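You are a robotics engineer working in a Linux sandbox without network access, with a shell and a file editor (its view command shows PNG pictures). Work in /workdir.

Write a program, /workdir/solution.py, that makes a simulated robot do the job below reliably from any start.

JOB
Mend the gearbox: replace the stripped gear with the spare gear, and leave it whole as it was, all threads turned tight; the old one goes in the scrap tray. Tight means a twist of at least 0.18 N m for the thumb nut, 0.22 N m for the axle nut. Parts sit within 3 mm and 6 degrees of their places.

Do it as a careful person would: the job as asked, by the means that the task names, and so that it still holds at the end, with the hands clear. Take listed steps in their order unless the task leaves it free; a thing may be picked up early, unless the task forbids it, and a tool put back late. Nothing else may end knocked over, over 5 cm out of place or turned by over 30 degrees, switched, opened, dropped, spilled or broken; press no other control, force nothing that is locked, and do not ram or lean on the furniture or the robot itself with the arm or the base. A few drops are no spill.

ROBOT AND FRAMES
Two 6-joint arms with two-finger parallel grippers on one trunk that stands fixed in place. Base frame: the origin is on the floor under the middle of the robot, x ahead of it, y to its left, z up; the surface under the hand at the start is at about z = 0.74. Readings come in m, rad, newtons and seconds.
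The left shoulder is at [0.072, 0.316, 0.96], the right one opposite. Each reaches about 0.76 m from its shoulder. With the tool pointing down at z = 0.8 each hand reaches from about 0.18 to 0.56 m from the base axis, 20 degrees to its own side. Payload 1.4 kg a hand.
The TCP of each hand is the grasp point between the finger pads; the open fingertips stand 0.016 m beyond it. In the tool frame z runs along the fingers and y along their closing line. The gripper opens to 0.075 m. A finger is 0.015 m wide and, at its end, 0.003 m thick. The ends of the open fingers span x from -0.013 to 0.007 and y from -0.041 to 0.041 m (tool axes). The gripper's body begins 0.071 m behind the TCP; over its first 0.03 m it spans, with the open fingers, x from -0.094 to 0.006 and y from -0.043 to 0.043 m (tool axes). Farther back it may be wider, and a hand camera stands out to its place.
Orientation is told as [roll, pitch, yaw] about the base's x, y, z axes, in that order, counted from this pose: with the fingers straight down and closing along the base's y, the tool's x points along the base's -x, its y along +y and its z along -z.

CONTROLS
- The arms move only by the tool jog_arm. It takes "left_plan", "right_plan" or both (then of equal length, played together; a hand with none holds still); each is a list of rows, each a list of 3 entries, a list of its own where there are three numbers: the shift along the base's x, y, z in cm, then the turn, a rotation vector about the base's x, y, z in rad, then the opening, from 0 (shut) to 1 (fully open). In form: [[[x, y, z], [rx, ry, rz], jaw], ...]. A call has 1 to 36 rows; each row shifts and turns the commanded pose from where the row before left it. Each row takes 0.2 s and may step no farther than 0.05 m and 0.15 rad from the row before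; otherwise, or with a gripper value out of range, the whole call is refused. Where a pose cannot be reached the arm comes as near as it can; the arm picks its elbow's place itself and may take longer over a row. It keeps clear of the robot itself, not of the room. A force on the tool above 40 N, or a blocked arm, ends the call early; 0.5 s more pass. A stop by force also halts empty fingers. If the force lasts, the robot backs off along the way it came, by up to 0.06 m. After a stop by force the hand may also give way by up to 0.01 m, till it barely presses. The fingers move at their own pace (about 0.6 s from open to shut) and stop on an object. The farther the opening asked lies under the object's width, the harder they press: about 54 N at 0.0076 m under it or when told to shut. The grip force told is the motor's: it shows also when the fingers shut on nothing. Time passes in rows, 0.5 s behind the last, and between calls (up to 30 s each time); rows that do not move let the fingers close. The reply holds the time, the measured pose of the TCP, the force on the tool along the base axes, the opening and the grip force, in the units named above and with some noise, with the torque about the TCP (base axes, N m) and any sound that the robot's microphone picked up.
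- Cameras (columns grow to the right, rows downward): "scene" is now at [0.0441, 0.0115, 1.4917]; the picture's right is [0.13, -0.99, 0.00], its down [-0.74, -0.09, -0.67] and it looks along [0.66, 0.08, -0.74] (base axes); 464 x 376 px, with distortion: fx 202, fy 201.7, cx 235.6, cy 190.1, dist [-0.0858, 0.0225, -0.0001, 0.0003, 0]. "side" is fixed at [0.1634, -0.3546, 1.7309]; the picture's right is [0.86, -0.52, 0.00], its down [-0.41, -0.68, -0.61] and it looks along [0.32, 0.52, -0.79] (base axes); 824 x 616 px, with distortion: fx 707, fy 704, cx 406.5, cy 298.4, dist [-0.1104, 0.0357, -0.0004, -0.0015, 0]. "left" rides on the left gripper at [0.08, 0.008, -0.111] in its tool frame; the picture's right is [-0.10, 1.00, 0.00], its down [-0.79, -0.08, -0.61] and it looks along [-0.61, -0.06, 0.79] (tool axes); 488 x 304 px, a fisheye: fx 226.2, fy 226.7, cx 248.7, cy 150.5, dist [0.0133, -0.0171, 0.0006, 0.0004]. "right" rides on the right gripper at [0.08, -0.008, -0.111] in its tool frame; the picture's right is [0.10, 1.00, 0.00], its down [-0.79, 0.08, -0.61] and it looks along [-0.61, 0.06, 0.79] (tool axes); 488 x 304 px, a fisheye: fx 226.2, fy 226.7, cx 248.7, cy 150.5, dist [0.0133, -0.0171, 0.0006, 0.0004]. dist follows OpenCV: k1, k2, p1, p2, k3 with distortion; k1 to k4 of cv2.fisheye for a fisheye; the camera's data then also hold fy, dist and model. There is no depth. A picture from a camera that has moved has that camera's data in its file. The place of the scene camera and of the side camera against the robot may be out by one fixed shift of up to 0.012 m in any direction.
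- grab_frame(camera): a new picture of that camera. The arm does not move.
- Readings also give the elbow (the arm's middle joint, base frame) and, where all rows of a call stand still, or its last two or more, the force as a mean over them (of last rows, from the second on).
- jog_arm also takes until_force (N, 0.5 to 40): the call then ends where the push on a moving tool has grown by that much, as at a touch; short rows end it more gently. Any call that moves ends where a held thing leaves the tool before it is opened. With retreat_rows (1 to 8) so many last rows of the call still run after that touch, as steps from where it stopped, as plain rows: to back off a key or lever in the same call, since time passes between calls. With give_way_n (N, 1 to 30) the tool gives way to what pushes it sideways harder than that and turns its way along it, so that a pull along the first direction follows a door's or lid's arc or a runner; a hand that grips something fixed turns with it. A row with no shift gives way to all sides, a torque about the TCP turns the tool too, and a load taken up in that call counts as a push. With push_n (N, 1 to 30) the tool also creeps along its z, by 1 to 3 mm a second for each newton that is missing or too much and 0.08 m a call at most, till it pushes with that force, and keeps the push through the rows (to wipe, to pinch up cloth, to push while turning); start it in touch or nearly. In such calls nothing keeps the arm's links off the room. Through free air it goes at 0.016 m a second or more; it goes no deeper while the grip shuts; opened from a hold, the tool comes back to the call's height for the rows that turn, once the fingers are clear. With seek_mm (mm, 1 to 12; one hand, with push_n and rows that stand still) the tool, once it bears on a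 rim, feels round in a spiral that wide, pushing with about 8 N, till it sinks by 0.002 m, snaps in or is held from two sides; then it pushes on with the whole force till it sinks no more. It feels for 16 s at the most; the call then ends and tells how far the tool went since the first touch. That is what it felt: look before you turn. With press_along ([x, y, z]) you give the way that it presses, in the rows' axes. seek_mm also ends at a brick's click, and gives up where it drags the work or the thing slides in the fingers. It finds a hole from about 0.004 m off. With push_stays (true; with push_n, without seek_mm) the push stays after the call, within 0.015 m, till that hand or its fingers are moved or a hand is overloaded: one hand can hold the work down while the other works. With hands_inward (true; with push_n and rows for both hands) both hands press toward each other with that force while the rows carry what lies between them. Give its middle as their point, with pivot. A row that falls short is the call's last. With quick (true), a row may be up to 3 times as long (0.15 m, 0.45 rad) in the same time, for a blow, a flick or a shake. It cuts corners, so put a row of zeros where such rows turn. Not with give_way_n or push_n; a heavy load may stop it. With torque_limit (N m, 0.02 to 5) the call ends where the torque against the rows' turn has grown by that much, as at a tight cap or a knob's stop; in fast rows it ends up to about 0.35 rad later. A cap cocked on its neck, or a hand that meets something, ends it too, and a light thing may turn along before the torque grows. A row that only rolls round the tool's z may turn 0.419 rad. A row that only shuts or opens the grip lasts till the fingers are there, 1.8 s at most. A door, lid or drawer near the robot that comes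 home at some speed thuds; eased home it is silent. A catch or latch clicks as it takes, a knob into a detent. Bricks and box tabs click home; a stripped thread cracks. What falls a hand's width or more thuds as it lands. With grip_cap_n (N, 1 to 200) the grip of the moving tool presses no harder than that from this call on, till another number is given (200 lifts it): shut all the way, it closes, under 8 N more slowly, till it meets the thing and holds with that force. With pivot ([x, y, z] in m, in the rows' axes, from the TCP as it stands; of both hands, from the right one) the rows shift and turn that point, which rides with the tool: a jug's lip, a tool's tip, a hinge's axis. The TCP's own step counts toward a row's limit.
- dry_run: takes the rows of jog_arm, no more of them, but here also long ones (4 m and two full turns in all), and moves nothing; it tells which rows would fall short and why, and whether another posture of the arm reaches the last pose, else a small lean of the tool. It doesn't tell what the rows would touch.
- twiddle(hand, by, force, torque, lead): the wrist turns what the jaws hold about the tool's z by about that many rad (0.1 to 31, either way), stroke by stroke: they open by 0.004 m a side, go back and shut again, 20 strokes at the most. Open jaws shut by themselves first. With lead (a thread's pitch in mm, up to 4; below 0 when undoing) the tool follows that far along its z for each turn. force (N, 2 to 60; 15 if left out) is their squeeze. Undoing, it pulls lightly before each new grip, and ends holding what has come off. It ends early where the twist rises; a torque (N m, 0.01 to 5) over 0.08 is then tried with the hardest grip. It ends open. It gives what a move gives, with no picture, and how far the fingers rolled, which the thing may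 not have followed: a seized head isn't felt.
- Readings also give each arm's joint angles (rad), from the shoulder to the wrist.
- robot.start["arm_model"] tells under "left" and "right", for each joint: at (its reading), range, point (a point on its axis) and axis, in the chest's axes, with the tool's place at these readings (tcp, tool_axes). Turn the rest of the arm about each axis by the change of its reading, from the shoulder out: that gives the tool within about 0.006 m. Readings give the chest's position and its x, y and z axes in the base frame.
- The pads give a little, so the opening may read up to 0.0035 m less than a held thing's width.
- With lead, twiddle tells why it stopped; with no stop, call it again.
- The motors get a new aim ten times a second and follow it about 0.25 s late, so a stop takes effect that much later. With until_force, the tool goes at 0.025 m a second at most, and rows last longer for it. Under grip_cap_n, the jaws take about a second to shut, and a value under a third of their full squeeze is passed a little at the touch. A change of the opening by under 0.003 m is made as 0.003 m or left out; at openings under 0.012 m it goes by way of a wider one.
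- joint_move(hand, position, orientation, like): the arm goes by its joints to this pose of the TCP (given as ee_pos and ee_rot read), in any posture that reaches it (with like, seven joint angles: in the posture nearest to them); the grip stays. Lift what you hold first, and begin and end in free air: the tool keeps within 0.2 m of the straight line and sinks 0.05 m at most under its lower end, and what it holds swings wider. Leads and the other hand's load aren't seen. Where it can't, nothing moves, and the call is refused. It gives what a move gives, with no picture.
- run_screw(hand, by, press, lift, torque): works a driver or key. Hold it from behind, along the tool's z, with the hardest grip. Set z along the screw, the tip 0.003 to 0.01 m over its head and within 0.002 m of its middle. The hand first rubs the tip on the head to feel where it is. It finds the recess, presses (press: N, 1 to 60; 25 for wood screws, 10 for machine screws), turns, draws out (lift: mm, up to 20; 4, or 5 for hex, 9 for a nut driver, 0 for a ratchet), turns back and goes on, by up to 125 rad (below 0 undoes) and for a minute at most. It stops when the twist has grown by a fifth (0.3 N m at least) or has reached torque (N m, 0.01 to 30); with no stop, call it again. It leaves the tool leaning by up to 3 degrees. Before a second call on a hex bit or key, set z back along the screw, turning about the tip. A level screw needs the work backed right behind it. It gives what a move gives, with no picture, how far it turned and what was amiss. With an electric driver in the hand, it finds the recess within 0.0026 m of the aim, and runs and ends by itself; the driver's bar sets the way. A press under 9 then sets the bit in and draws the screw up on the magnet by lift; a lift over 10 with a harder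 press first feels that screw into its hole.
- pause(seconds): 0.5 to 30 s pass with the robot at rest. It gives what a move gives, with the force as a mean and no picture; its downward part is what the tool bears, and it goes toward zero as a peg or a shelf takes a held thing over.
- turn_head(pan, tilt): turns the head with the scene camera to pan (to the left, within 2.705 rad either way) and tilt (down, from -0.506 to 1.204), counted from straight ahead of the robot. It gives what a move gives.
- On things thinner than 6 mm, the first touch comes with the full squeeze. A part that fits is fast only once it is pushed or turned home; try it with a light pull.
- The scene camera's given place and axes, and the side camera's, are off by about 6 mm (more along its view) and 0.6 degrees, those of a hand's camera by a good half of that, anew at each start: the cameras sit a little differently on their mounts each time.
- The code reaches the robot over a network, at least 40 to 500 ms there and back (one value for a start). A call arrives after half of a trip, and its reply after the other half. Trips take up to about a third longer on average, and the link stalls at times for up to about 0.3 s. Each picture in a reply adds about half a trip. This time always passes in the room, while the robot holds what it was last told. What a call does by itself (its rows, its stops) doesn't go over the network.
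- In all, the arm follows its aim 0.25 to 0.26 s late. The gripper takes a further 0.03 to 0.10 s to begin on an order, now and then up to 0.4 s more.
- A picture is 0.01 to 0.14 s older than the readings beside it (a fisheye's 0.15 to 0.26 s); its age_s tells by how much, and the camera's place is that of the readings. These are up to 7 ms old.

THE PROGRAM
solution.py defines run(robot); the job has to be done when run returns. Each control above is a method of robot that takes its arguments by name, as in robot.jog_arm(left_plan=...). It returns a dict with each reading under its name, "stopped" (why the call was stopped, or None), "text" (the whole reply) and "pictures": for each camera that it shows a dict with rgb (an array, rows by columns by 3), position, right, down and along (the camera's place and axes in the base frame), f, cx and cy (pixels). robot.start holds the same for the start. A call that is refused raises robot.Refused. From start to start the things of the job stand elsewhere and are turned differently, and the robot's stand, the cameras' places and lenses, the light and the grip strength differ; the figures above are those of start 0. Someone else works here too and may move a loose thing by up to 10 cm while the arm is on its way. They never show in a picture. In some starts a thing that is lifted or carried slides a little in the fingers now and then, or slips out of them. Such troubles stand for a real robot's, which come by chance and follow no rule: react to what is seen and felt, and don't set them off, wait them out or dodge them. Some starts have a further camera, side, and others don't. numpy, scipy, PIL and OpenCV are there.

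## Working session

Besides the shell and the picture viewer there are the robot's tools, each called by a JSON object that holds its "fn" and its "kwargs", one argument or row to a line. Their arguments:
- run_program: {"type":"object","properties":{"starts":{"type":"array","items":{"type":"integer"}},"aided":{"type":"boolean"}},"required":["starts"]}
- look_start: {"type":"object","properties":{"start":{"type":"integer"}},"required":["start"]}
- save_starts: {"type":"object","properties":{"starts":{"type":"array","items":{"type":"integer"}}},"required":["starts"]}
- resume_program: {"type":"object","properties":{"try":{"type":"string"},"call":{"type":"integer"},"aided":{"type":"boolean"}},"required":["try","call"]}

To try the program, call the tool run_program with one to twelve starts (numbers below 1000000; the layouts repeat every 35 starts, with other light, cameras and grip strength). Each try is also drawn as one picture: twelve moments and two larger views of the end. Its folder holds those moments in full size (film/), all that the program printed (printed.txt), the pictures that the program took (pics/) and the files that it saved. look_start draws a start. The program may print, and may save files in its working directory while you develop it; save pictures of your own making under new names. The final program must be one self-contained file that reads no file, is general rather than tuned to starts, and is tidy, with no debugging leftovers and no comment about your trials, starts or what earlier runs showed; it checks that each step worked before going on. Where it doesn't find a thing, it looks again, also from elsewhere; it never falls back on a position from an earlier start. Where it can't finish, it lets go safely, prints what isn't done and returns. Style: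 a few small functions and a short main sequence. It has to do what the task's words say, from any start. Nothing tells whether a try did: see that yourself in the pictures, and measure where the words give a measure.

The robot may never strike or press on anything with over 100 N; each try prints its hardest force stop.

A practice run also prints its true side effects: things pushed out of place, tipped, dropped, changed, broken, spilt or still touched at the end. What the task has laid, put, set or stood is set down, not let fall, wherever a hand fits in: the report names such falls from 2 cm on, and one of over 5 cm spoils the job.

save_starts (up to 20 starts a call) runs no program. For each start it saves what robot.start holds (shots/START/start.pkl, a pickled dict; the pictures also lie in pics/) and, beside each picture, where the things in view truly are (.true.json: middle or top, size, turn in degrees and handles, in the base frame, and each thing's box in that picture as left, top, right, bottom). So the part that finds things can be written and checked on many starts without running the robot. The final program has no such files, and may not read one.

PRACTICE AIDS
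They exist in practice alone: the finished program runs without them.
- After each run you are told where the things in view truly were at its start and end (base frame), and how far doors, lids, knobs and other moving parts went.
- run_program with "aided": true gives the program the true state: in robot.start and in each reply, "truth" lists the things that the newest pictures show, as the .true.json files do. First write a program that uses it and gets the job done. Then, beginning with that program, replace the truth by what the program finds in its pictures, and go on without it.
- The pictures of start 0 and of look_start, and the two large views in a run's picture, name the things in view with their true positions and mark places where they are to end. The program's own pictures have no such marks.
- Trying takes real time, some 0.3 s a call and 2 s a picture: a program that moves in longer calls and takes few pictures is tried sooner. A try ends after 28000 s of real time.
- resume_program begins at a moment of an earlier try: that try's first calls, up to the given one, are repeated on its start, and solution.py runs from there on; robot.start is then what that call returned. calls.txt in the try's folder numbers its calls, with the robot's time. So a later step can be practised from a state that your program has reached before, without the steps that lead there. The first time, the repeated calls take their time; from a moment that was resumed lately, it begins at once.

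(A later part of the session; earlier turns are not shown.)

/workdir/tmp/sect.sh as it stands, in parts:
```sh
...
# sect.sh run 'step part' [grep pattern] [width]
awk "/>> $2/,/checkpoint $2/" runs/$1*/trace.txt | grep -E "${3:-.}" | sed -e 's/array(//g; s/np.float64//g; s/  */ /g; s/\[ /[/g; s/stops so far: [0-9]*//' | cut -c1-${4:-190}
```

```bash
cd /workdir && sed -n 450,520p runs/046_start186/trace.txt | sed -e 's/array(//g; s/np.float64//g; s/  */ /g; s/\[ /[/g; s/stops so far: [0-9]*//' | cut -c1-230; cat dev.py
```

```text
>> put_on output gear
>> fetch output gear
>> upright_poses output gear
499 t1278 move l tcp [1.6 -44. 168.7] yaw -54 miss [-0.3 -0.2 0. ] F [-6. 1.4 -1.9] w 45.4 
500 t1282 move l tcp [-164. -7.3 114. ] yaw -40 miss [1.5 -0.7 0.9] F [2.3 -1.2 -0.4] w 45.4 
501 t1284 move l tcp [-165.7 -7.4 104. ] yaw -40 miss [-0.2 -0.8 -1.1] F [-0.5 -0.1 1.5] w 45.4 
503 t1285 fit l err [10.3 -0.9 -0.4 5.2 41.7 3.3] box 0.77 
503 t1285 fit l err [10.9 -1.5 -0.4 7.3 43.9 4.3] box 0.78 output gear 212/0.61 ([340.2, 239.6]), -131) [([339., 243., 779.]), 139.0, 0)]
503 t1285 fit l err [11.1 -1.5 -0.4 7.6 44.1 4.5] box 0.78 output gear 213/0.61 ([340.2, 239.6]), -131) [([339., 243., 779.]), 139.0, 0)]
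<< sight True 
<< hover_over left [340.2 239.6 784. ] yaw -41 lean 0 w 24 True cpu 1.1
504 t1291 move l tcp [-168.6 -7.5 43.5] yaw -41 miss [-1.3 -0.3 -0.5] F [0.5 0.3 1.7] w 45.4 
505 t1292 grip 0 w 24.8 tcp [-168.7 -7.4 43.4] yaw -41 
506 t1294 move l at [342.2 239.1 767.8] miss [2.1 0.4 2.8] F [0.1 0. 0.8] w 21.1 
>> pecks
507 t1296 move l at [344.1 239.7 786.8] miss [1.7 0.8 1.4] F [0.4 -0.3 -4.1] w 21.1 
508 t1304 move l at [479.7 232.4 914. ] miss [-23.4 -12.4 1.3] F [-8.8 -2. -2.8] w 21.1 
509 t1306 move l at [481.3 237.3 909. ] miss [-22.2 -8.1 0.5] F [2. -2.4 0.1] w 21.1 
511 t1307 fit l err [5.7 -6.1 -0.6 14.8 32.5 1.4] box 0.72 output gear 213/0.61 hand [-1.4 0.1 43.4] [10.1 -3.5] at [476.6 232.8 907.4] [([478., 244., 921.]), -91.0, 7)]
 hold output gear 152/0.48 [-4.8 0.1 58.4] [39.9 -1.5] at [475.4 235.7 892.4] -3 [([478., 244., 921.]), -91.0, 7)]
512 t1312 move l at [477.5 237.2 892.4] miss [-24. -8.6 -4.3] F [-12.3 -2.3 -3.6] w 21.1 
513 t1312 fit l err [5.9 -7.1 -0.2 12.2 39.7 -1.2] box 0.72 output gear 152/0.48 hand [-4.8 0.1 58.4] [39.9 -1.5] at [475.9 235.7 893.1] [([479., 244., 921.]), -90.0, 9)]
 hold output gear 149/0.56 [-6.7 0.5 63.4] [36.2 -2. ] at [474.9 237.3 888.1] -1 [([479., 244., 921.]), -90.0, 9)]
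514 t1316 move l at [475.2 237.2 889.4] miss [-25.7 -8.2 1. ] F [1. -1.6 -0.6] w 21.1 
515 t1319 move l at [475. 237.5 888.2] miss [-25.7 -7.8 -0.2] F [-0.6 -2.2 2.9] w 21.1 
516 t1322 move l at [475.2 237.5 883.1] miss [-26.3 -7.7 8.6] F [1.4 -2.3 1.8] w 21.1 
517 t1326 move l at [475.2 237.8 883.1] miss [-27.1 -10. -8.4] F [-15.8 -2.7 -1.6] w 21.1 
518 t1329 move l at [475.5 238. 885.1] miss [-27.2 -10.6 -2.4] F [-5.6 -3.9 -4.6] w 21.1 
519 t1329 fit l err [5.5 -6.7 -1.6 9.1 40.5 -0.6] box 0.71 output gear 149/0.56 hand [-6.7 0.5 63.4] [36.2 -2. ] at [474.9 237.6 883.9] [([479., 245., 916.]), -91.0, 10)]
 hold output gear 151/0.56 [-6.3 0.8 63.4] [24.1 -6.9] at [474.6 237.2 884. ] -2 [([479., 245., 916.]), -91.0, 10)]
520 t1334 move l at [474.7 237.3 883.5] miss [-28.1 -10.4 -0.7] F [2.5 -1.9 0.1] w 21.1 
521 t1337 move l at [474.4 237.5 882.5] miss [-28.3 -10.2 -1.8] F [-8.2 -2.3 -4.1] w 21.1 
522 t1341 move l at [474.7 237.8 881.7] miss [-29.4 -9.9 13.1] F [1.9 -2. 5.8] w 21.1 
523 t1344 move l at [474.2 237.6 882.4] miss [-27.9 -10.1 -7.7] F [-12.7 -1.9 -4.8] w 21.1 
524 t1347 move l at [474.5 237.5 883.7] miss [-27.9 -9.3 -2.4] F [1.5 -1.7 -1. ] w 21.1 
525 t1347 fit l err [5.5 -6.1 -1.6 7. 40.2 -0.1] box 0.71 output gear 151/0.56 hand [-6.3 0.8 63.4] [24.1 -6.9] at [474.7 237.5 883.9] [([479., 245., 916.]), -90.0, 10)]
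 hold output gear 150/0.57 [-5.9 1. 63.4] [19.1 -8. ] at [474.6 237.2 883.9] -1 [([479., 245., 916.]), -90.0, 10)]
526 t1352 move l at [474.5 237.2 883.9] miss [-27.9 -9.1 -0.4] F [2. -2. -0.2] w 21.1 
527 t1355 move l at [474.4 237.2 883.8] miss [-28.1 -9.1 -0.5] F [0.3 -1.7 -0.4] w 21.1 
528 t1359 move l at [475. 237.1 882.2] miss [-28.9 -9.2 12.2] F [0.9 -1.6 5.9] w 21.1 
529 t1362 move l at [474.2 237.3 882.4] miss [-27.8 -9. -8.2] F [-12.2 -1.4 -4.5] w 21.1 
530 t1366 move l at [474.2 236.6 883.7] miss [-28.2 -9.1 -2.8] F [-2.1 -1.3 -0.6] w 21.1 
531 t1366 fit l err [5.9 -5.6 -1.4 7.8 40.2 0.5] box 0.72 output gear 150/0.57 hand [-5.9 1. 63.4] [19.1 -8. ] at [474.6 237.3 883.8] [([479., 245., 916.]), -90.0, 10)]
 hold output gear 150/0.56 [-5.7 0.9 63.4] [17.3 -6.3] at [474.7 237.1 883.8] -1 [([479., 245., 916.]), -90.0, 10)]
532 t1370 move l at [475. 237.6 883.7] miss [-28. -8.2 -0.4] F [2.4 -1.5 0.9] w 21.1 
533 t1373 move l at [474.7 237.7 882.2] miss [-27.8 -8.1 -2. ] F [-7.1 -2. -1.8] w 21.1 
534 t1377 move l at [474.9 237.6 882. ] miss [-28.9 -8.2 13.6] F [-2.2 -1.3 2.9] w 21.1 
535 t1381 move l at [474.7 237.6 882.4] miss [-27.4 -8.2 -8. ] F [-14.7 -2.2 -4. ] w 21.1 
536 t1384 move l at [475.1 238. 883.9] miss [-27.4 -10.5 -2.5] F [0.6 -2.5 -3.1] w 21.1 
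537 t1384 fit l err [5.6 -6.5 -1.6 8. 40.6 -0.6] box 0.71 output gear 150/0.56 hand [-5.7 0.9 63.4] [17.3 -6.3] at [474.6 237.2 883.8] [([479., 245., 916.]), -90.0, 10)]
 hold output gear 149/0.57 [-5.5 0.6 63.4] [17.4 -2.3] at [474.9 237. 883.7] -2 [([479., 245., 916.]), -90.0, 10)]
538 t1388 move l at [475.2 237.2 883.7] miss [-27.9 -11.4 -0.3] F [2.3 -2.2 0.8] w 21.1 
539 t1391 move l at [474.7 237.3 882. ] miss [-27.9 -11.3 -2.1] F [-9.5 -2.4 -2.7] w 21.1 
540 t1395 move l at [475.1 237.5 881.6] miss [-28.8 -11.1 13.5] F [-1.2 -2.1 3.5] w 21.1 
541 t1399 move l at [474.5 237.5 882.2] miss [-27.8 -11.1 -7.8] F [-15.7 -2.2 -3.2] w 21.1 
542 t1402 move l at [475.1 237.2 883.8] miss [-26.8 -9.6 -2.2] F [1.1 -2. -1.9] w 21.1 
543 t1402 fit l err [5.7 -5.8 -1.6 6.8 41.5 -0.4] box 0.71 output gear 149/0.57 hand [-5.5 0.6 63.4] [17.4 -2.3] at [475. 237.5 883.9] [([479., 245., 916.]), -90.0, 10)]
 hold output gear 151/0.55 [-5.1 0.9 63.4] [10.9 -8.5] at [474.7 237.2 883.9] -1 [([479., 245., 916.]), -90.0, 10)]
544 t1406 move l at [474.8 237.3 883.6] miss [-27.1 -9. -0.6] F [1. -2.2 0.5] w 21.1 
545 t1409 move l at [474.4 237.3 882.8] miss [-27.4 -9. -1.5] F [-6.4 -2.9 -1.8] w 21.1 
546 t1413 move l at [474.7 237.3 881.9] miss [-28.5 -8.9 13. ] F [0.3 -2.3 3.6] w 21.1 
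547 t1416 move l at [474.1 237.4 882.5] miss [-27.2 -8.9 -7.8] F [-10.7 -1.4 -4.5] w 21.1 
548 t1419 move l at [474.7 237.3 884.2] miss [-28.6 -9. -2.1] F [-4.4 -2.6 -5.8] w 21.1 
549 t1419 fit l err [5.7 -5.6 -1.6 6.9 41.3 -0.8] box 0.71 output gear 151/0.55 hand [-5.1 0.9 63.4] [10.9 -8.5] at [474.6 237.5 884.3] [([479., 245., 917.]), -90.0, 10)]
 hold output gear 151/0.57 [-4.7 0.7 63.4] [3.2 -5.1] at [474.8 237.1 884.3] -1 [([479., 245., 917.]), -90.0, 10)]
550 t1424 move l at [474.6 237. 882.6] miss [-28.6 -9.4 -2.1] F [-9.9 -1.6 0.8] w 21.1 
551 t1427 move l at [474.7 237.6 884.4] miss [-28.6 -8.9 -0.2] F [-2.8 -2. -2.7] w 21.1 
552 t1431 move l at [474.9 237.4 882.1] miss [-29.7 -9. 11.5] F [-0.1 -1.4 4.2] w 21.1 
553 t1434 move l at [474.5 237.5 882.4] miss [-28.6 -9. -8.2] F [-13.2 -0.5 -2.7] w 21.1 
554 t1438 move l at [474.4 237.7 883.6] miss [-27.5 -9.7 -2.8] F [1. -2.6 -1.3] w 21.1 
555 t1438 fit l err [5.7 -5.8 -1.6 6.7 40.3 -0.3] box 0.71 output gear 151/0.57 hand [-4.7 0.7 63.4] [3.2 -5.1] at [474.7 237.5 883.6] [([479., 245., 916.]), -90.0, 10)]
"""development helpers: logging, checkpoints"""
import sys,pickle,os,time
sys.path.insert(0,'/workdir/src')
import numpy as np
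np.set_printoptions(precision=1,suppress=True,linewidth=220)
TRUE={'wheel':'drive wheel','near thumb nut':'thumb nut','far thumb nut':'thumb nut','bridge':'bearing bridge','tray':'scrap tray'}
class Logged:
    def __init__(s,robot,n=0): s.r=robot;s.start=robot.start;s.Refused=robot.Refused;s.log=[];s.n=n;s.views=[];s.truth=None;s.last=None
    def __getattr__(s,name):
        if name.startswith('__'): raise AttributeError(name)
        def f(**k):
            r=getattr(s.r,name)(**k);s.n+=1;s.log.append(pickle.dumps((s.n,name,k,{a:b for a,b in r.items() if a!='pictures'})))
            if r.get('pictures'): s.pic=list(r['pictures'].values())[0]
            if 'time_s' in r and 'left_ee_pos' in r: s.last=r
            if r.get('truth'): s.truth=r['truth']
            return r
        return f
def extra(r):
    return ' | '.join(l for l in r['text'].split('\n') if not l.startswith(('left_','right_','chest','head','time_s','left joints allow','right joints allow')))
def attach(b,robot): b.robot=b.left.robot=b.right.robot=robot
def save(b,tag=''):
    r=b.robot;attach(b,None);pickle.dump((b,r.n),open(f'state_{r.n}.pkl','wb'));attach(b,r);print('checkpoint',tag,r.n)
def load(robot,path):
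    b,n=pickle.load(open('/workdir/runs/'+path,'rb'));attach(b,Logged(robot,n))
    import parts
    for k,p in parts.make_parts().items():
        o=b.parts[k].__dict__
        o.update({a:v for a,v in p.__dict__.items() if a not in('T','slack','shown','found','lean','span','upset')})
    if 'left_ee_pos' in robot.start: b.left.read(robot.start);b.right.read(robot.start)
    return b
def packed(pic):
    import cv2
    return dict(pic,rgb=cv2.imencode('.jpg',pic['rgb'][...,::-1],[cv2.IMWRITE_JPEG_QUALITY,95,cv2.IMWRITE_JPEG_SAMPLING_FACTOR,cv2.IMWRITE_JPEG_SAMPLING_FACTOR_444])[1])
def record(b,arm,view,tag=''):
    b.robot.views.append(dict(n=b.robot.n,tag=tag,pic=packed(b.robot.pic),T=view.T,tool=arm.tool,side=arm.side,mount=arm.mount,width=arm.width,poses={k:p.T for k,p in b.parts.items()},
        mounted=[p.name for p in b.mounted],held=b.held and b.held.name,found={k:(p.shown,p.found) for k,p in b.parts.items()},truth=b.robot.truth))
def truth(b,name):
    return [(np.array(t.get('centre',t.get('top')))*1e3,t.get('yaw'),t.get('tilt')) for t in (b.robot.truth or []) if t['name']==TRUE.get(name,name)]
def dump(b): pickle.dump((b.robot.log,b.robot.views),open('log.pkl','wb'))
def trace(b):
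    """print and record every fit and every move"""
    import bench,arm as A
    def short(b,arm):
        s=''
        if b.held:
            T=arm.tool@b.in_hand;d=A.difference(T,b.seat(b.held))*1e3
            s=' off %s'%d if A.norm(d[:2])<15 else ' at %s'%(T[:3,3]*1e3)
        else: s=' tcp %s yaw %.0f'%((arm.tool[:3,3]-(b.frame.T[:3,3] if b.frame.T is not None else 0))*1e3,np.degrees(A.yaw_of(arm.tool)))
        return s
    if getattr(bench.Bench,'traced',0): return
    bench.Bench.traced=1
    fit0,move0,nudge0,grip0=bench.Bench.fit,bench.Bench.move,A.Arm.nudge,A.Arm.grip
    head=lambda:'%d t%.0f'%(b.robot.n,b.robot.last['time_s'] if b.robot.last else 0)
    def fit(s,view,arm,part=None,*a,**k):
        fit0(s,view,arm,part,*a,**k)
        if s.robot.views and s.robot.views[-1]['n']==s.robot.n: s.robot.views.pop()
        record(s,arm,view,s.held.name if s.held else part.name if part else '')
        g=s.gearbox_found() if arm is s.left else None
        print(head(),' fit',arm.side[0],'err',arm.error*1e3,'box %s'%(g and round(g,2)),*['%s %d/%.2f'%(p.name,p.shown,p.found) for p in(part,s.held) if p],
              ('hand %s %s'%(s.in_hand[:3,3]*1e3,s.in_hand[:2,2]*1e3)+short(s,arm) if s.held else ''),(part.T[:2,3]*1e3,round(np.degrees(A.yaw_of(part.T)))) if part else '',truth(s,(part or s.held).name) if part or s.held else '')
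    def move(s,arm,*p,**k):
        try: move0(s,arm,*p,**k)
        finally: print(head(),' move',arm.side[0],short(s,arm),'miss',(arm.tool[:3,3]-p[-1][:3,3])*1e3,'F',arm.force,'w %.1f'%(arm.width*1e3),extra(s.robot.last)[:150])
    def nudge(arm,sh): nudge0(arm,sh);print(head(),' nudge',sh[:2]*1e3,short(b,arm))
    def grip(arm,o,**k): grip0(arm,o,**k);print(head(),' grip %.0f w %.1f'%(o*1e3,arm.width*1e3),short(b,arm),extra(b.robot.last)[:150])
    bench.Bench.fit,bench.Bench.move,A.Arm.nudge,A.Arm.grip=fit,move,nudge,grip
def steps(b,job):
    """print and checkpoint around the job's steps"""
    import arm as A,bench as B
    if getattr(job,'wrapped_steps',0): return
    job.wrapped_steps=1
    def show(r):
        if isinstance(r,job.Grasp): return '%s %s yaw %.0f lean %.0f w %.0f %s'%(r.arm.side,r.tool[:3,3]*1e3,np.degrees(A.yaw_of(r.tool)),np.degrees(A.lean_of(r.tool)),r.width*1e3,r.as_wished)
        if isinstance(r,np.ndarray) and r.shape==(4,4): return '%s up %s yaw %.0f'%(r[:3,3]*1e3,r[:3,2].round(2)*100,np.degrees(A.yaw_of(r)))
        return r
    def wrap(name,keep=False,result=False):
        f=getattr(job,name)
        def g(*a,**k):
            ps=[x for x in a if hasattr(x,'name')]
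            if not result or name in('inspect',): print('>>',name,*[x.name for x in ps],flush=True)
            c=time.process_time();r=f(*a,**k);c=time.process_time()-c
            if keep:
                save(b,name+' '+' '.join(x.name for x in ps));print('   real time',time.strftime('%H:%M:%S'),*[(x.name,x.T is not None and x.T[:3,3]*1e3,truth(b,x.name)) for x in ps])
            elif result: print('<<',name,show(r),'cpu %.1f'%c if c>1 else '',*([show(ps[0].T),truth(b,ps[0].name)] if name in('inspect','is_in_tray') else []),flush=True)
            if name in('is_bare','is_in_tray','inspect'): b.robot.views[-1]['tag']+=' %s %s'%(name,r)
            return r
        setattr(job,name,g)
    for n in('survey','put_aside','scrap','put_on'): wrap(n,True)
    for n in('find_gearbox','square_up','fetch','park','pecks','free_hands','lift_off','note_turn','withdraw','stray_poses','upright_poses'): wrap(n)
    for n in('sight','height_on_pin','tighten','inspect','makeshift','is_bare','is_in_tray','set_down','free_spot','hover_over'): wrap(n,result=True)
    s0,c0,h0,o0=job.stroke,A.Arm.calibrate,B.Bench.check_hold,B.Bench.overview
    def stroke(bench,part,*a,**k):
        arm=bench.left;z=arm.tool[2,3];r=s0(bench,part,*a,**k)
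        print(b.robot.n,' stroke yaw %.0f rise %.1f h %.1f'%(np.degrees(A.yaw_of(arm.tool)),(arm.tool[2,3]-z)*1e3,(part.T-b.seat(part))[2,3]*1e3),'nut',(A.inv(arm.tool)@part.T)[:3,3]*1e3,'F',arm.force,'Mz %.2f w %.1f'%(arm.torque[2],arm.width*1e3),extra(b.robot.last)[:70],[(float(t[0][2]),t[1]) for t in truth(b,part.name) if A.norm(t[0][:2]/1e3-part.T[:2,3])<.02]);return r
    def calibrate(arm):
        r=c0(arm);print(b.robot.n,' calibrate',arm.side,round(r,2),A.difference(arm.mount,A.MOUNTS[arm.side])*1e3);return r
    def check_hold(bench,arm,*a):
        v=h0(bench,arm,*a);p=b.held;T=arm.tool@b.in_hand
        b.robot.views.pop();record(b,arm,v,p.name)
        d=A.difference(T,b.seat(p))*1e3
        print('   hold',p.name,'%d/%.2f'%(p.shown,p.found),b.in_hand[:3,3]*1e3,b.in_hand[:2,2]*1e3,*(('off',d) if A.norm(d[:2])<15 else ('at',T[:3,3]*1e3)),round(np.degrees(A.yaw_of(T))),truth(b,p.name));return v
    def overview(bench):
        v=o0(bench);record(b,b.left,v,'scene');b.robot.views[-1]['side']='scene';return v
    w0=job.comes_away
    def comes_away(arm):
        z=arm.tool[2,3];r=w0(arm);print(b.robot.n,' pull',r,'rise %.1f'%((arm.tool[2,3]-z)*1e3),arm.force);return r
    job.comes_away,job.stroke,A.Arm.calibrate,B.Bench.check_hold,B.Bench.overview=comes_away,stroke,calibrate,check_hold,overview
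def harness(b,job,main):
    out,sys.stdout=sys.stdout,open('trace.txt','w',buffering=1)
    trace(b);steps(b,job)
    try: main()
    finally:
        dump(b);sys.stdout=out
        for l in open('trace.txt'):
            if l.startswith(('Trouble','Not done','For now')): print(l[:110].strip())
```

```bash
cd /workdir && cat src/vis.py
```

```text
from collections import namedtuple
from copy import copy
from functools import lru_cache
from itertools import cycle, islice, product

import cv2
import numpy as np
from scipy import ndimage
from scipy.spatial.transform import Rotation as Rot


# ---------------------------------------------------------------- poses

def rotation(vector):
    return cv2.Rodrigues(np.asarray(vector, float))[0]


def rotvec(R):
    return Rot.from_matrix(R).as_rotvec()


def pose(p=(0, 0, 0), R=np.eye(3)):
    T = np.eye(4)
    T[:3, :3], T[:3, 3] = R, p
    return T


def upright(p=(0, 0, 0), yaw=0.0):
    return pose(p, rotation([0, 0, yaw]))


def yaw_of(T):
    return np.arctan2(-T[0, 1], T[1, 1])


def apply(T, X):
    return X @ T[:3, :3].T + T[:3, 3]


def inv(T):
    return np.linalg.inv(T)


def norm(v):
    return np.linalg.norm(v, axis=-1)


def unit(v):
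    return v / norm(v)[..., None]


def twist(d, pivot):
    """The motion that shifts pivot by d[:3] and turns about it by d[3:]."""
    R = rotation(d[3:])
    return pose(pivot + d[:3] - R @ pivot, R)


def moved(T, d):
    return pose(T[:3, 3] + d[:3], rotation(d[3:]) @ T[:3, :3])


def difference(A, B):
    """The shift and turn that lead from pose B to pose A."""
    return np.r_[A[:3, 3] - B[:3, 3], rotvec(A[:3, :3] @ B[:3, :3].T)]


def raised(T, dz):
    return pose([0, 0, dz]) @ T


def wrapped(angle, period=2 * np.pi):
    return (angle + period / 2) % period - period / 2


def ramp(x, low, high):
    return np.clip((x - low) / (high - low), 0, 1)


# ---------------------------------------------------------------- pictures

TABLE_Z = 0.74
TABLE_RGB = np.array([105., 135., 155.])
TABLE, RED, YELLOW, BLUE, BLACK, METAL, WHITE, BROWN, BRASS, LIGHT, ANY = range(11)


def sample(image, uv):
    uv = uv.astype(np.float32)
    return cv2.remap(image, uv[..., 0], uv[..., 1], cv2.INTER_LINEAR, borderMode=cv2.BORDER_REPLICATE)


def table_colour(raw):
    px = cv2.GaussianBlur(raw, (0, 0), 2).reshape(-1, 3) + 1
    blue = np.log(px[:, 2] / px[:, 0])
    lit = px[:, 1] > 0.6 * np.percentile(px[:, 1], 75)
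    top = np.percentile(blue[lit], 85)
    return np.median(px[lit & (np.abs(blue - top) < 0.08)], 0)


def likeness(rgb):
    """How well each pixel fits each material, from 0 to 1."""
    r, g, b = np.log(np.moveaxis(np.maximum(rgb, 0), -1, 0) + 6)
    light, cool = np.exp(g), b - r
    red = ramp(r - g, 0.25, 0.55) * ramp(g - b, 0.7, 0.4)
    yellow = ramp(g - b, 0.3, 0.65) * ramp(r - g, 0.75, 0.5)
    blue = ramp(cool, 0.52, 0.75)
    table = ramp(cool, 0.12, 0.27) * ramp(cool, 0.68, 0.52) * ramp(light, 30, 60)
    plain = (1 - red) * (1 - yellow) * (1 - blue)
    black = ramp(light, 100, 65) * plain
    white = ramp(light, 40, 110) * ramp(cool, 0.3, 0.17) * plain
    brown = ramp(-cool, 0.1, 0.35) * (1 - red)
    brass = np.maximum(ramp(-cool, 0.05, 0.4) * ramp(r - g, 0.9, 0.55), 0.3 * black)
    metal, anything = 0.3 + 0.7 * plain, np.ones_like(r)
    return np.stack([table, red, yellow, blue, black, metal, white, brown, brass, 1 - black, anything], -1)


class View:
    """A picture, balanced on the table's colour, with its camera at pose T. free marks the usable pixels."""

    def __init__(self, pic):
        R = np.array([pic['right'], pic['down'], pic['along']]).T
        self.T = pose(pic['position'], Rot.from_matrix(R).as_matrix())
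        self.f, self.c = np.array([pic['f'], pic.get('fy', pic['f'])]), np.array([pic['cx'], pic['cy']])
        self.fisheye = pic.get('model') == 'fisheye'
        self.k = np.asarray(pic['dist'], float)[:4 if self.fisheye else 2]
        raw = pic['rgb'].astype(np.float32)
        self.size = np.array(raw.shape[1::-1])
        self.rgb = cv2.GaussianBlur((raw * (TABLE_RGB / table_colour(raw))).astype(np.float32), (0, 0), 0.6)
        self.dx, self.dy = (cv2.Scharr(self.rgb, cv2.CV_32F, *order) / 32 for order in ((1, 0), (0, 1)))
        self.likeness = likeness(self.rgb)
        v, u = np.indices(raw.shape[:2])
        lit = (cv2.GaussianBlur(raw.max(2), (0, 0), 2) > 8) | (np.hypot(u - self.c[0], v - self.c[1]) < 0.9 * self.f[0])
        self.free = cv2.erode(lit.astype(np.uint8), np.ones((9, 9), np.uint8))

    def bulge(self, a):
        return 1 + sum(k * np.minimum(a, 1.5) ** (2 * i + 2) for i, k in enumerate(self.k))

    def project(self, X):
        P = (X - self.T[:3, 3]) @ self.T[:3, :3]
        r = np.hypot(P[..., 0], P[..., 1]) + 1e-12
        a = np.arctan2(r, P[..., 2]) if self.fisheye else r / np.maximum(P[..., 2], 1e-3)
        return P[..., :2] * (a * self.bulge(a) / r)[..., None] * self.f + self.c

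    def rays(self, uv):
        m = (uv - self.c) / self.f
        a = d = norm(m) + 1e-12
        for _ in range(6):
            a = d / self.bulge(a)
        a = a if self.fisheye else np.arctan(a)
        return np.concatenate([m * (np.sin(a) / d)[..., None], np.cos(a)[..., None]], -1) @ self.T[:3, :3].T

    def pixels(self, uv):
        ij = np.clip(np.round(uv).astype(int), 0, self.size - 1)
        return ij[..., 1], ij[..., 0]

    def is_free(self, uv):
        return np.all((uv > 2) & (uv < self.size - 3), -1) & (self.free[self.pixels(uv)] > 0)


# ---------------------------------------------------------------- shapes

ANGLES = np.linspace(0, 2 * np.pi, 721)


def polar(radius):
    return np.c_[np.cos(ANGLES), np.sin(ANGLES)] * np.reshape(radius, (-1, 1))


def hexagon(flat):
    return flat / np.cos(wrapped(ANGLES, np.pi / 3))


def toothed(count, root, tip):
    return np.interp(np.abs(wrapped(ANGLES * count / (2 * np.pi), 1)), [0.115, 0.305], [tip, root])


def spaced(line, z, step):
    """Evenly spaced points along a level line at height z."""
    length = np.r_[0, np.cumsum(norm(np.diff(line, axis=0)))]
    even = np.linspace(0, length[-1], max(20, int(length[-1] / step)) + 1)
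    return np.c_[np.interp(even, length, line[:, 0]), np.interp(even, length, line[:, 1]), np.full(len(even), z)]


class Solid:
    """An upright box (size: a pair of half widths) or tube (size: its radius, or radii by angle), given in mm.

    edges names those that show well: top, bottom, sides, corners, and the rim of the hole above and underneath."""

    def __init__(self, material, size, z0, z1, edges='tbs', x=0.0, y=0.0, yaw=0.0, bore=0.0):
        self.material, self.edges, self.T = material, edges, upright([x / 1e3, y / 1e3, 0], yaw)
        self.z, self.bore, self.size = np.array([z0, z1]) / 1e3, bore / 1e3, np.array(size) / 1e3
        self.is_box, self.is_round = self.size.size == 2, self.size.size == 1
        self.outline = self.size * [[1, 1], [-1, 1], [-1, -1], [1, -1], [1, 1]] if self.is_box else polar(self.size)
        self.radius = norm(self.outline).max()
        step = 0.002 if self.is_box or self.is_round else 0.0012
        self.rims = [spaced(self.outline, z, step) for z, key in zip(self.z, 'bt') if key in edges]
        self.rims += [spaced(polar(self.bore), z, step) for z, key in zip(self.z, 'uh') if key in edges]
        self.rims += self.uprights(self.outline[norm(self.outline) > self.radius - 1e-9]) if 'c' in edges else []
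        scales = np.linspace(self.bore / self.radius, 1, int((self.radius - self.bore) / 0.003) + 2)
        rings = [(scale, z) for scale in scales for z in self.z] + [(1, z) for z in np.arange(*self.z, 0.003)[1:]]
        self.points = apply(self.T, np.vstack([spaced(self.outline * scale, z, 0.003) for scale, z in rings]))

    def hit(self, o, d):
        """The distance along each ray from o to this solid, both in the solid's frame."""
        d = np.where(np.abs(d) < 1e-9, 1e-9, d)
        near, far = np.sort((self.z[:, None] - o[2]) / d[:, 2], 0)
        if self.is_box:
            for i in (0, 1):
                a, b = np.sort((np.array([-1, 1])[:, None] * self.size[i] - o[i]) / d[:, i], 0)
                near, far = np.maximum(near, a), np.minimum(far, b)
        else:
            flat = d[:, 0] ** 2 + d[:, 1] ** 2
            mid = -(d[:, :2] @ o[:2]) / flat
            off = o[:2] @ o[:2] - mid ** 2 * flat
            outer, inner = (np.sqrt(np.maximum(r ** 2 - off, 0) / flat) for r in (self.radius, self.bore))
            near, far = np.maximum(near, mid - outer), np.minimum(far, mid + outer)
            near = np.where(np.abs(near - mid) < inner, mid + inner, near)
        near = np.where((near < far) & (near > 0), near, np.inf)
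        if not self.is_box and not self.is_round:
            i = np.flatnonzero(np.isfinite(near))
            t = near[i] + (far[i] - near[i]) * np.linspace(0, 1, 10)[:, None] ** 2
            x, y = o[0] + t * d[i, 0], o[1] + t * d[i, 1]
            inside = np.hypot(x, y) < np.interp(np.arctan2(-y, -x) + np.pi, ANGLES, self.size)
            near[i] = np.where(inside, t, np.inf).min(0)
        return near

    def uprights(self, feet):
        levels = max(4, int(np.ptp(self.z) / 0.002))
        return [np.linspace(np.r_[foot, self.z[0]], np.r_[foot, self.z[1]], levels) for foot in feet]

    def lines(self, o):
        """Polylines along the edges that may show from o."""
        if 's' not in self.edges:
            return self.rims
        bearing = unit(self.outline - o[:2]) @ [-o[1], o[0]]
        return self.rims + self.uprights(self.outline[[bearing.argmin(), bearing.argmax()]])


def placed(parts):
    return [(solid, part.T @ solid.T) for part in parts for solid in part.solids]


def cast(parts, origin, rays):
    """The distance to, and the material of, the first solid along each ray."""
    depth, material = np.full(len(rays), np.inf), np.full(len(rays), TABLE)
    for solid, T in placed(parts):
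        to = apply(T, np.array([0, 0, solid.z.mean()])) - origin
        close = np.flatnonzero((rays @ to) ** 2 > to @ to - solid.radius ** 2 - np.ptp(solid.z) ** 2 / 4)
        if len(close):
            t = solid.hit((origin - T[:3, 3]) @ T[:3, :3], rays[close] @ T[:3, :3])
            material[close[t < depth[close]]] = solid.material
            depth[close] = np.minimum(depth[close], t)
    return depth, material


# ---------------------------------------------------------------- laying shapes on a picture's edges

SEEN = 0.4  # the share of its edges from which on a thing counts as seen


def normals(view, X, along):
    """Normals of edge points in the picture, and how many pixels of edge each point stands for."""
    tangent = (view.project(X + 0.05 * along) - view.project(X)) * 20
    return unit(tangent[:, ::-1] * [-1, 1] + 1e-9), norm(tangent)


def visible_edges(view, parts, others):
    """The parts' edge points that show: places, normals, materials either side, weights and owners."""
    eye = view.T[:3, 3]
    lines = [(i, apply(T, line)) for i, part in enumerate(parts) for solid, T in placed([part])
             for line in solid.lines((eye - T[:3, 3]) @ T[:3, :3])]
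    X, along = np.vstack([(l[1:] + l[:-1]) / 2 for _, l in lines]), np.vstack([np.diff(l, axis=0) for _, l in lines])
    owner = np.concatenate([np.full(len(l) - 1, i) for i, l in lines])
    uv, (normal, length) = view.project(X), normals(view, X, along)
    i = np.flatnonzero(view.is_free(uv + 2 * normal) & view.is_free(uv - 2 * normal))
    i = i[cast(parts + others, eye, unit(X[i] - eye))[0] > norm(X[i] - eye) - 0.0012]
    sides = np.array([cast(parts + others, eye, view.rays(uv[i] + s * normal[i]))[1] for s in (-1.8, 1.8)])
    weight = np.minimum(length[i] / 2.5, 1) * np.where(sides[0] == sides[1], 0.4, 1)
    return X[i], normal[i], sides, weight, owner[i]


def find_edges(view, X, normal, sides, reach):
    """The best few edges in the picture across each point: their offsets in pixels, and their scores."""
    s = np.arange(-reach - 2, reach + 2.1, 0.5)
    grid = view.project(X)[:, None] + s[None, :, None] * normal[:, None]
    dx, dy = sample(view.dx, grid), sample(view.dy, grid)
    across = norm(dx * normal[:, :1, None] + dy * normal[:, 1:, None])
    total = np.sqrt((dx ** 2 + dy ** 2).sum(2)) + 1e-3
    free = view.is_free(grid)
    fit = [view.likeness[(*view.pixels(grid), material[:, None])] * free for material in sides]
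    here = across[:, 4:-4]
    score = (here >= across[:, 3:-5]) * (here > across[:, 5:-3]) * ramp(here, 2, 14) * (across / total)[:, 4:-4] ** 4
    score *= (0.05 + fit[0][:, :-8]) * (0.05 + fit[1][:, 8:]) * free[:, 4:-4]
    before, after = across[:, 2:-6], across[:, 6:-2]
    offset = s[4:-4] + np.clip(0.5 * (after - before) / np.maximum(2 * here - before - after, 1e-3), -0.5, 0.5)
    best = np.argsort(-score, 1)[:, :4]
    return np.take_along_axis(offset, best, 1), np.take_along_axis(score, best, 1)


def jacobian(view, X, normal, pivot):
    uv = view.project(X)
    G = np.stack([((view.project(X + 1e-5 * e) - uv) * normal).sum(1) for e in np.eye(3)], 1) / 1e-5
    return np.hstack([G, np.cross(X - pivot, G)])


def match(offset, score, predicted, sigma):
    """How surely each point has an edge near its predicted offset, and where that is."""
    p = score * np.exp(-0.5 * ((offset - predicted[:, None]) / sigma) ** 2)
    total = p.sum(1) + 1e-12
    return total / (total + 0.1), (p * offset).sum(1) / total


def settle(J, edges, weight, slack, so_far, reach):
    """The step that lays the points on the edges found, trusting ever nearer ones only; and how surely each lies."""
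    step = np.zeros(len(slack))
    for sigma in np.repeat(np.geomspace(reach / 2, 0.6, 6), 3):
        sure, target = match(*edges, J @ step, sigma)
        Jw = J.T * sure * weight / (sigma ** 2 + 1)
        step = np.linalg.solve(Jw @ J + np.diag(slack ** -2), Jw @ target - so_far / slack ** 2)
    return step, sure


def align(view, parts, others, pivot, slack, reach=(8, 3, 2), held=None):
    """Move the camera (about pivot) and the parts, each within its slack, till the parts' edges lie on the picture's.

    held moves with the camera. Notes in each part how much of its edges should show and what share was found."""
    if not parts:
        return
    slack = np.concatenate([slack] + [part.slack for part in parts]) + 1e-6
    so_far = np.zeros(len(slack))
    for part in parts:
        part.shown = part.found = 0.0
    for r in reach:
        X, normal, sides, weight, owner = visible_edges(view, parts, others + [held] * bool(held))
        if len(X) < 8:
            return
        J = np.zeros((len(X), 1 + len(parts), 6))
        J[:, 0] = -jacobian(view, X, normal, pivot)
        J[range(len(X)), 1 + owner] = jacobian(view, X, normal, np.array([part.T[:3, 3] for part in parts])[owner])
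        step, sure = settle(J.reshape(len(X), -1), find_edges(view, X, normal, sides, r), weight, slack, so_far, r)
        so_far += step
        for thing in [view] + [held] * bool(held):
            thing.T = twist(step[:6], pivot) @ thing.T
        for i, (part, d) in enumerate(zip(parts, step[6:].reshape(-1, 6))):
            part.T, part.shown = moved(part.T, d), weight[owner == i].sum()
            part.found = (sure * weight)[owner == i].sum() / (part.shown + 1)


def lay_on(view, part, others, slack, reach=(8, 3, 2)):
    """Fit one part to a picture whose camera is placed already."""
    part.slack = slack
    align(view, [part], others, view.T[:3, 3], np.zeros(6), reach)


def swivelled(view, parts):
    """The camera's pose, panned and tilted to where the parts best cover their own colours in the picture."""
    eye, rays = view.T[:3, 3], view.rays(np.argwhere(view.free[::4, ::4])[:, ::-1] * 4.0)
    material = cast(parts, eye, rays)[1]
    rays, material = rays[material != TABLE], material[material != TABLE]
    evidence = view.likeness * (1 - view.likeness[..., :1])
    turns = [rotation(view.T[:3, :2] @ angles) for angles in product(np.linspace(-0.14, 0.14, 29), repeat=2)]
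    R = max(turns, key=lambda R: evidence[(*view.pixels(view.project(eye + rays @ R)), material)].sum())
    return pose(eye, R @ view.T[:3, :3])


def agreement(view, part, others):
    """The share of a part's edges that the picture has where the part is thought to be."""
    X, normal, sides, weight, _ = visible_edges(view, [part], others)
    if len(X) < 8:
        return 0.0
    return match(*find_edges(view, X, normal, sides, 2), np.zeros(len(X)), 1.0)[0] @ weight / (weight.sum() + 1)


def find_turn(view, part, others):
    """Turn a part, and slide a long one lengthwise, to where its teeth, lobes or holes fit clearly better, if any."""
    width, length = np.ptp(part.points[:, :2], axis=0)
    slides = max(0, int((length - width) / 0.004)) * part.is_long
    turns = wrapped(np.arange(0, part.period - 1e-6, np.pi if part.is_long else 0.0015 / part.radius), part.period)
    start, fits, clearly = part.T, [], 0.03 if part.is_long else 0.012
    for turn, k in product(turns, range(-slides, slides + 1)):
        part.T = start @ upright([0, 0.002 * k, 0], turn)
        fits.append((agreement(view, part, others) - clearly * (abs(turn) > 0.1 or abs(k) > 1), part.T))
    part.T = max(fits, key=lambda fit: fit[0], default=(0, start))[1]


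def examine(view, part, guesses, others, slack):
    """Fit a part from the best of some guesses at its pose, the first being the likeliest; whether it shows."""
    fits = []
    for guess in guesses:
        part.T = guess
        lay_on(view, part, others, slack)
        strain = np.sum((difference(part.T, guess) / (slack + 1e-4))[:5] ** 2)
        fits.append((part.found - 0.02 * strain - 0.05 * bool(fits), part.T))
    part.T = max(fits, key=lambda fit: fit[0])[1]
    if not part.is_long:
        find_turn(view, part, others)
    lay_on(view, part, others, slack / 2, (3, 2))
    return part.found > SEEN and part.shown > 15


# ---------------------------------------------------------------- finding things

STEP = 0.003


def square(half):
    n = int(half / STEP)
    return np.moveaxis(np.mgrid[-n:n + 1, -n:n + 1], 0, -1) * STEP


def footprint(part, yaw):
    """The part's materials as seen from above, the cells that show it, and a ring of cells around it."""
    gap = 0.003 + np.ptp(part.solids[0].z) / 2
    cells, known = square(part.radius + gap + 0.012), part.T
    part.T = upright(yaw=yaw)
    rays = unit(np.insert(cells.reshape(-1, 2), 2, -10.0, 1))
    material = cast([part], np.array([0, 0, 10.0]), rays)[1].reshape(cells.shape[:2])
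    part.T, away = known, ndimage.distance_transform_edt(~ndimage.binary_fill_holes(material != TABLE)) * STEP
    return material, material != TABLE, (away > gap) & (away < gap + 0.01)


def likely_poses(view, part, centre, span, others, backdrop=TABLE):
    """Scores and upright poses, level with centre and within span of it, where the picture looks most like the part."""
    middle, eye = part.solids[0].z.mean() + 0.003, view.T[:3, 3]
    grid = np.insert(square(span + part.radius), 2, middle, 2) + centre
    uv, hidden = view.project(grid), np.isfinite(cast(others, eye, unit(grid - eye).reshape(-1, 3))[0])
    free = (view.is_free(uv) & ~hidden.reshape(grid.shape[:2])).astype(np.float32)
    like = view.likeness[view.pixels(uv)] * free[..., None]
    like[..., 1:ANY] *= 1 - like[..., :1]
    total = lambda image, cells: cv2.filter2D(image, -1, cells.astype(np.float32), borderType=cv2.BORDER_CONSTANT)
    yaws, scores = np.arange(16 if part.is_long else 1) * np.pi / 16, []
    for yaw in yaws:
        material, inside, ring = footprint(part, yaw)
        fit = sum(total(like[..., m], material == m) for m in np.unique(material[inside]))
        around = total(like[..., backdrop], ring) / (total(free, ring) * 0.8 + ring.sum() * 0.2)
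        scores.append(fit / (total(free, inside) * 0.6 + inside.sum() * 0.4) * around ** 2)
    best, turn = np.max(scores, 0), yaws[np.argmax(scores, 0)]
    peaks = np.argwhere((best == ndimage.maximum_filter(best, 15)) & (best > 0.12))
    peaks = [tuple(ij) for ij in peaks if all(norm(grid[tuple(ij)][:2] - p.T[:2, 3]) > 0.02 for p in others)]
    peaks = sorted(peaks, key=lambda ij: -best[ij])[:3]
    return [(best[ij], upright(grid[ij] - [0, 0, middle], turn[ij])) for ij in peaks]


def is_bare(view, X, others):
    """Whether the picture shows plain table under the points X, as far as the known things let it be seen."""
    under = view.project(X * [1, 1, 0] + [0, 0, TABLE_Z])
    region = cv2.fillPoly(np.zeros_like(view.free), [cv2.convexHull(np.round(under).astype(np.int32))], 1)
    odd = cv2.dilate(region, np.ones((13, 13))) * view.free * (view.likeness[..., TABLE] < 0.3)
    rows, columns = np.nonzero(odd)
    odd[rows, columns] = np.isinf(cast(others, view.T[:3, 3], view.rays(np.c_[columns, rows].astype(float)))[0])
    return ndimage.binary_opening(odd, np.ones((7, 7))).sum() < 100


def stray_places(view, part, others):
    """Places, on the table or on other things, where the picture has a part's colour that nothing known explains."""
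    eye, body = view.T[:3, 3], part.solids[0]
    rays = view.rays(np.argwhere(np.ones_like(view.free))[:, ::-1].astype(float))
    depth, expected = cast(others, eye, rays)
    depth = np.minimum(depth, (eye[2] - TABLE_Z) / np.maximum(-rays[:, 2], 0.1))
    like = view.likeness.reshape(len(rays), -1)
    odd = like[:, body.material] * (1 - like[range(len(rays)), expected]) * (1 - like[:, TABLE])
    blobs = ndimage.label(ndimage.binary_opening(odd.reshape(view.free.shape) * view.free > 0.4, np.ones((3, 3))))[0]
    for pixels in ndimage.value_indices(blobs.ravel(), ignore_value=0).values():
        distance, ray = np.percentile(depth[pixels], 20), unit(rays[pixels].mean(0))
        if 0.15 < len(pixels[0]) * (distance / view.f[0]) ** 2 / cv2.contourArea(body.outline.astype(np.float32)) < 2.5:
            yield eye + ray * (distance + part.middle[2] / ray[2])


def colour_gain(view, part, others):
    """By how much the part's outline holds its own colours rather than those of what would show without it."""
    eye, uv = view.T[:3, 3], view.project(apply(part.T, part.points[::5]))
    uv = uv[view.is_free(uv)]
    (near, own), (far, other) = (cast(things, eye, view.rays(uv)) for things in ([part], others))
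    like, shows = view.likeness[view.pixels(uv)], np.flatnonzero(near < far)
    return (like[shows, own[shows]] - like[shows, other[shows]]).sum() / (len(shows) + 5)


def lies(part, middle):
    """Poses, upright and upside down first, in which a part may lie about its middle."""
    turns = np.arange(8 if part.is_long else 1) * np.pi / 8
    for tilt, count in zip(np.radians([0, 180, 35, 65, 90, 115, 145]), (1, 1, 6, 8, 12, 8, 6)):
        for angles in product(np.arange(count) * 2 * np.pi / count, [tilt], turns):
            yield pose(middle, Rot.from_euler('ZYZ', angles).as_matrix()) @ pose(-part.middle)


def fit_lie(views, part, T, others, slack, reach):
    """Fit a part to each picture in turn, beginning at T; its score, its pose and whether the pictures bear it out."""
    part.T, scores = T, []
    for view in views:
        ray, gap = part.T[:3, 3] - view.T[:3, 3], apply(part.T, part.points)[:, 2].min() - TABLE_Z
        if gap < 0.02:
            part.T = pose(-ray * gap / ray[2]) @ part.T
        lay_on(view, part, others, np.repeat(slack, 3), reach)
        scores.append((part.found, np.sqrt(part.shown), colour_gain(view, part, others)))
    found, size, colour = np.transpose(scores)
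    return (found * size) @ (1 + colour), part.T, found.mean() > 0.35 and colour.max() > 0.3


def find_lie(views, part, p, others):
    """The pose of a part that lies in any way near p, if these pictures show it."""
    fits = []
    for view in views:
        q = min(stray_places(view, part, others), key=lambda q: norm(q - p), default=p + 1)
        if norm(q - p) < 0.05:
            reach = (int(max(4, 0.35 * view.f[0] * part.radius / norm(q - view.T[:3, 3]))), 4, 2)
            rough = [fit_lie([view], part, T, others, (0.005, 0.2), reach) for T in lies(part, q)]
            for _, part.T, _ in rough[:2] + sorted(rough[2:], key=lambda fit: -fit[0])[:6]:
                find_turn(view, part, others)
                T = fit_lie(views, part, part.T, others, (0.003, 0.1), (4, 2))[1]
                fits.append(fit_lie(views, part, T, others, (0.002, 0.05), (3, 2)))
    _, T, borne_out = max(fits, key=lambda fit: fit[0], default=(0, None, False))
    return T if borne_out else None
```

```bash
cd /workdir && cat tmp/ed.py; cat tmp/thex3.py; cat tmp/npecks.py; python3 tmp/npecks.py 041 046 2>&1 | tail -30
```

```text
def edit(path,pairs):
    s=open('/workdir/'+path).read()
    for a,b in pairs:
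        assert s.count(a)==1,(path,a,s.count(a))
        s=s.replace(a,b)
    open('/workdir/'+path,'w').write(s)
def between(path,start,end,new):
    """replace from the line beginning with start up to (not including) the one beginning with end"""
    s=open('/workdir/'+path).read();i=s.index('\n'+start)+1;j=s.index('\n'+end,i)+1 if end else len(s)
    open('/workdir/'+path,'w').write(s[:i]+new+s[j:])
from fake import *
import ov,dev,collections
G=collections.defaultdict(list);TILT=[]
for d in sorted(g for r in sys.argv[1:] for g in glob.glob(f'/workdir/runs/{r}_start*')):
    run=d.split('/')[-1];log,views=load(run);views=[r for r in views if r['side']=='left']
    for i,r in enumerate(views):
        for name,tooth in(('output gear',15),('spare gear',18)):
            t=[t for t in r['truth'] or [] if t['name']==name]
            if not t or r['poses'][name] is None: continue
            kind=('table' if r['tag']==name and not r['held'] else 'seated' if i and views[i-1]['held']==name and not r['held'] and norm((r['poses'][name]-r['poses']['frame'])[:2,3])<.06
                  else 'held' if r['held']==name and name=='spare gear' and views[i-1]['held']!=name else None)
            deep=r['held']==name=='output gear' and norm((r['poses'][name]-r['poses']['frame'])[:2,3])<.005 and r['poses'][name][2,3]<.74+.048+.06
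            if deep:
                P=ov.parts_of(r);V=ov.view_of(r);part=P[name];T0=part.T;tool=r['tool'];V.T=r['mount']
                examine(V,part,[inv(tool)@T0],[p.stand_in(inv(tool)@p.T) for p in P.values() if p.T is not None and p is not part],IN_HAND)
                F=r['poses']['frame'];T1=tool@part.T;TILT.append(np.r_[(T0-F)[:2,3],T0[:2,2],(T1-F)[:2,3],T1[:2,2]]*1e3)
            if not kind: continue
            P=ov.parts_of(r);V=ov.view_of(r);part=P[name];others=[p for p in P.values() if p.T is not None and p is not part]
            if part.T is None: continue
            if kind=='seated': part.T=upright((P['frame'].T@part.seat)[:3,3],yaw_of(part.T));lay_on(V,part,others,ON_PIN)
            T0=part.T
            if T0[2,2]<.99 or part.T is None: continue
            ty=np.radians(t[0]['yaw']+90)+(yaw_of(part.seat) if name=='spare gear' else 0);n=round(part.period/np.radians(tooth))
            base=round(wrapped(ty-yaw_of(T0),part.period)/np.radians(tooth));sc=[]
            for k in range(n): part.T=T0@upright(yaw=np.radians(tooth*(k+base)));sc.append(agreement(V,part,others))
            if max(sc)>.35: G[name,kind].append(sc[0]-max(sc[1:]))
for k,v in G.items(): print(k,len(v),np.round(np.percentile(v,[0,5,25,50,75,100])*100,1))
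TILT=np.array(TILT);print(len(TILT),'old off,tilt | new off,tilt: mean',TILT.mean(0),'sd',TILT.std(0))
import glob,re,sys,collections
D=collections.defaultdict(list)
for f in sorted(g for r in sys.argv[1:] for g in glob.glob(f'/workdir/runs/{r}_start*/trace.txt')):
    part=None;n=0
    for l in open(f):
        if l.startswith('>> put_on'): part=l[10:].strip();n=-1
        if part and l.startswith('   hold'): n+=1
        if part and l.startswith(('checkpoint','Trouble')):
            D[part].append('%s%s'%(n,'!' if l[0]=='T' else '')+('(%s)'%f.split('/')[-2].replace('_start','_')[1:] if n>5 else ''));part=None
for k,v in D.items(): print(k,':',*v)
spare gear : 3 1 3 3 1 3 3 3 3 1 3 2 1 3 1 3 1! 26!(46_184) 2 3 1 3 3 1 3 3
output gear : 2 1 2 1 2 10(41_161) 2 1 4 3 1 7(41_167) 2 1 1 3 1 1 26!(46_186) 2 3 4 2 3 2
bridge : 2 3 1 2 1 1 4 7(41_163) 1 3 3 2 1 1 3 2 4 1 2 4 3 1 2 1
far thumb nut : 1 1 2 1 2 1 1 1 10(41_164) 1 -1! -1! -1! -1! -1! -1! 3 1 1 1 2 1 1 2 1 1 1 1 1
near thumb nut : 2 1 1 1 1 -1! 3 1 2 2 1 1 1 1 1 2 1 1 1 1 1 1 6(46_190) 2
wheel : 1 2 1 1 1 9(41_161) 1 1 1 2 4 1 1 2 2 1 2 -1! 2 2 -1! 1 1 2 1
spacer : 1 1 1 1 1 5 3 1 1 1 1 2 1 1 9(46_183) -1! 1 1 1 4 2 2 2 1
axle nut : 1 1 1 1 2 3 1 1 1 1 1 2 1 1 2 1 1 1 1 1 1 1 1
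```

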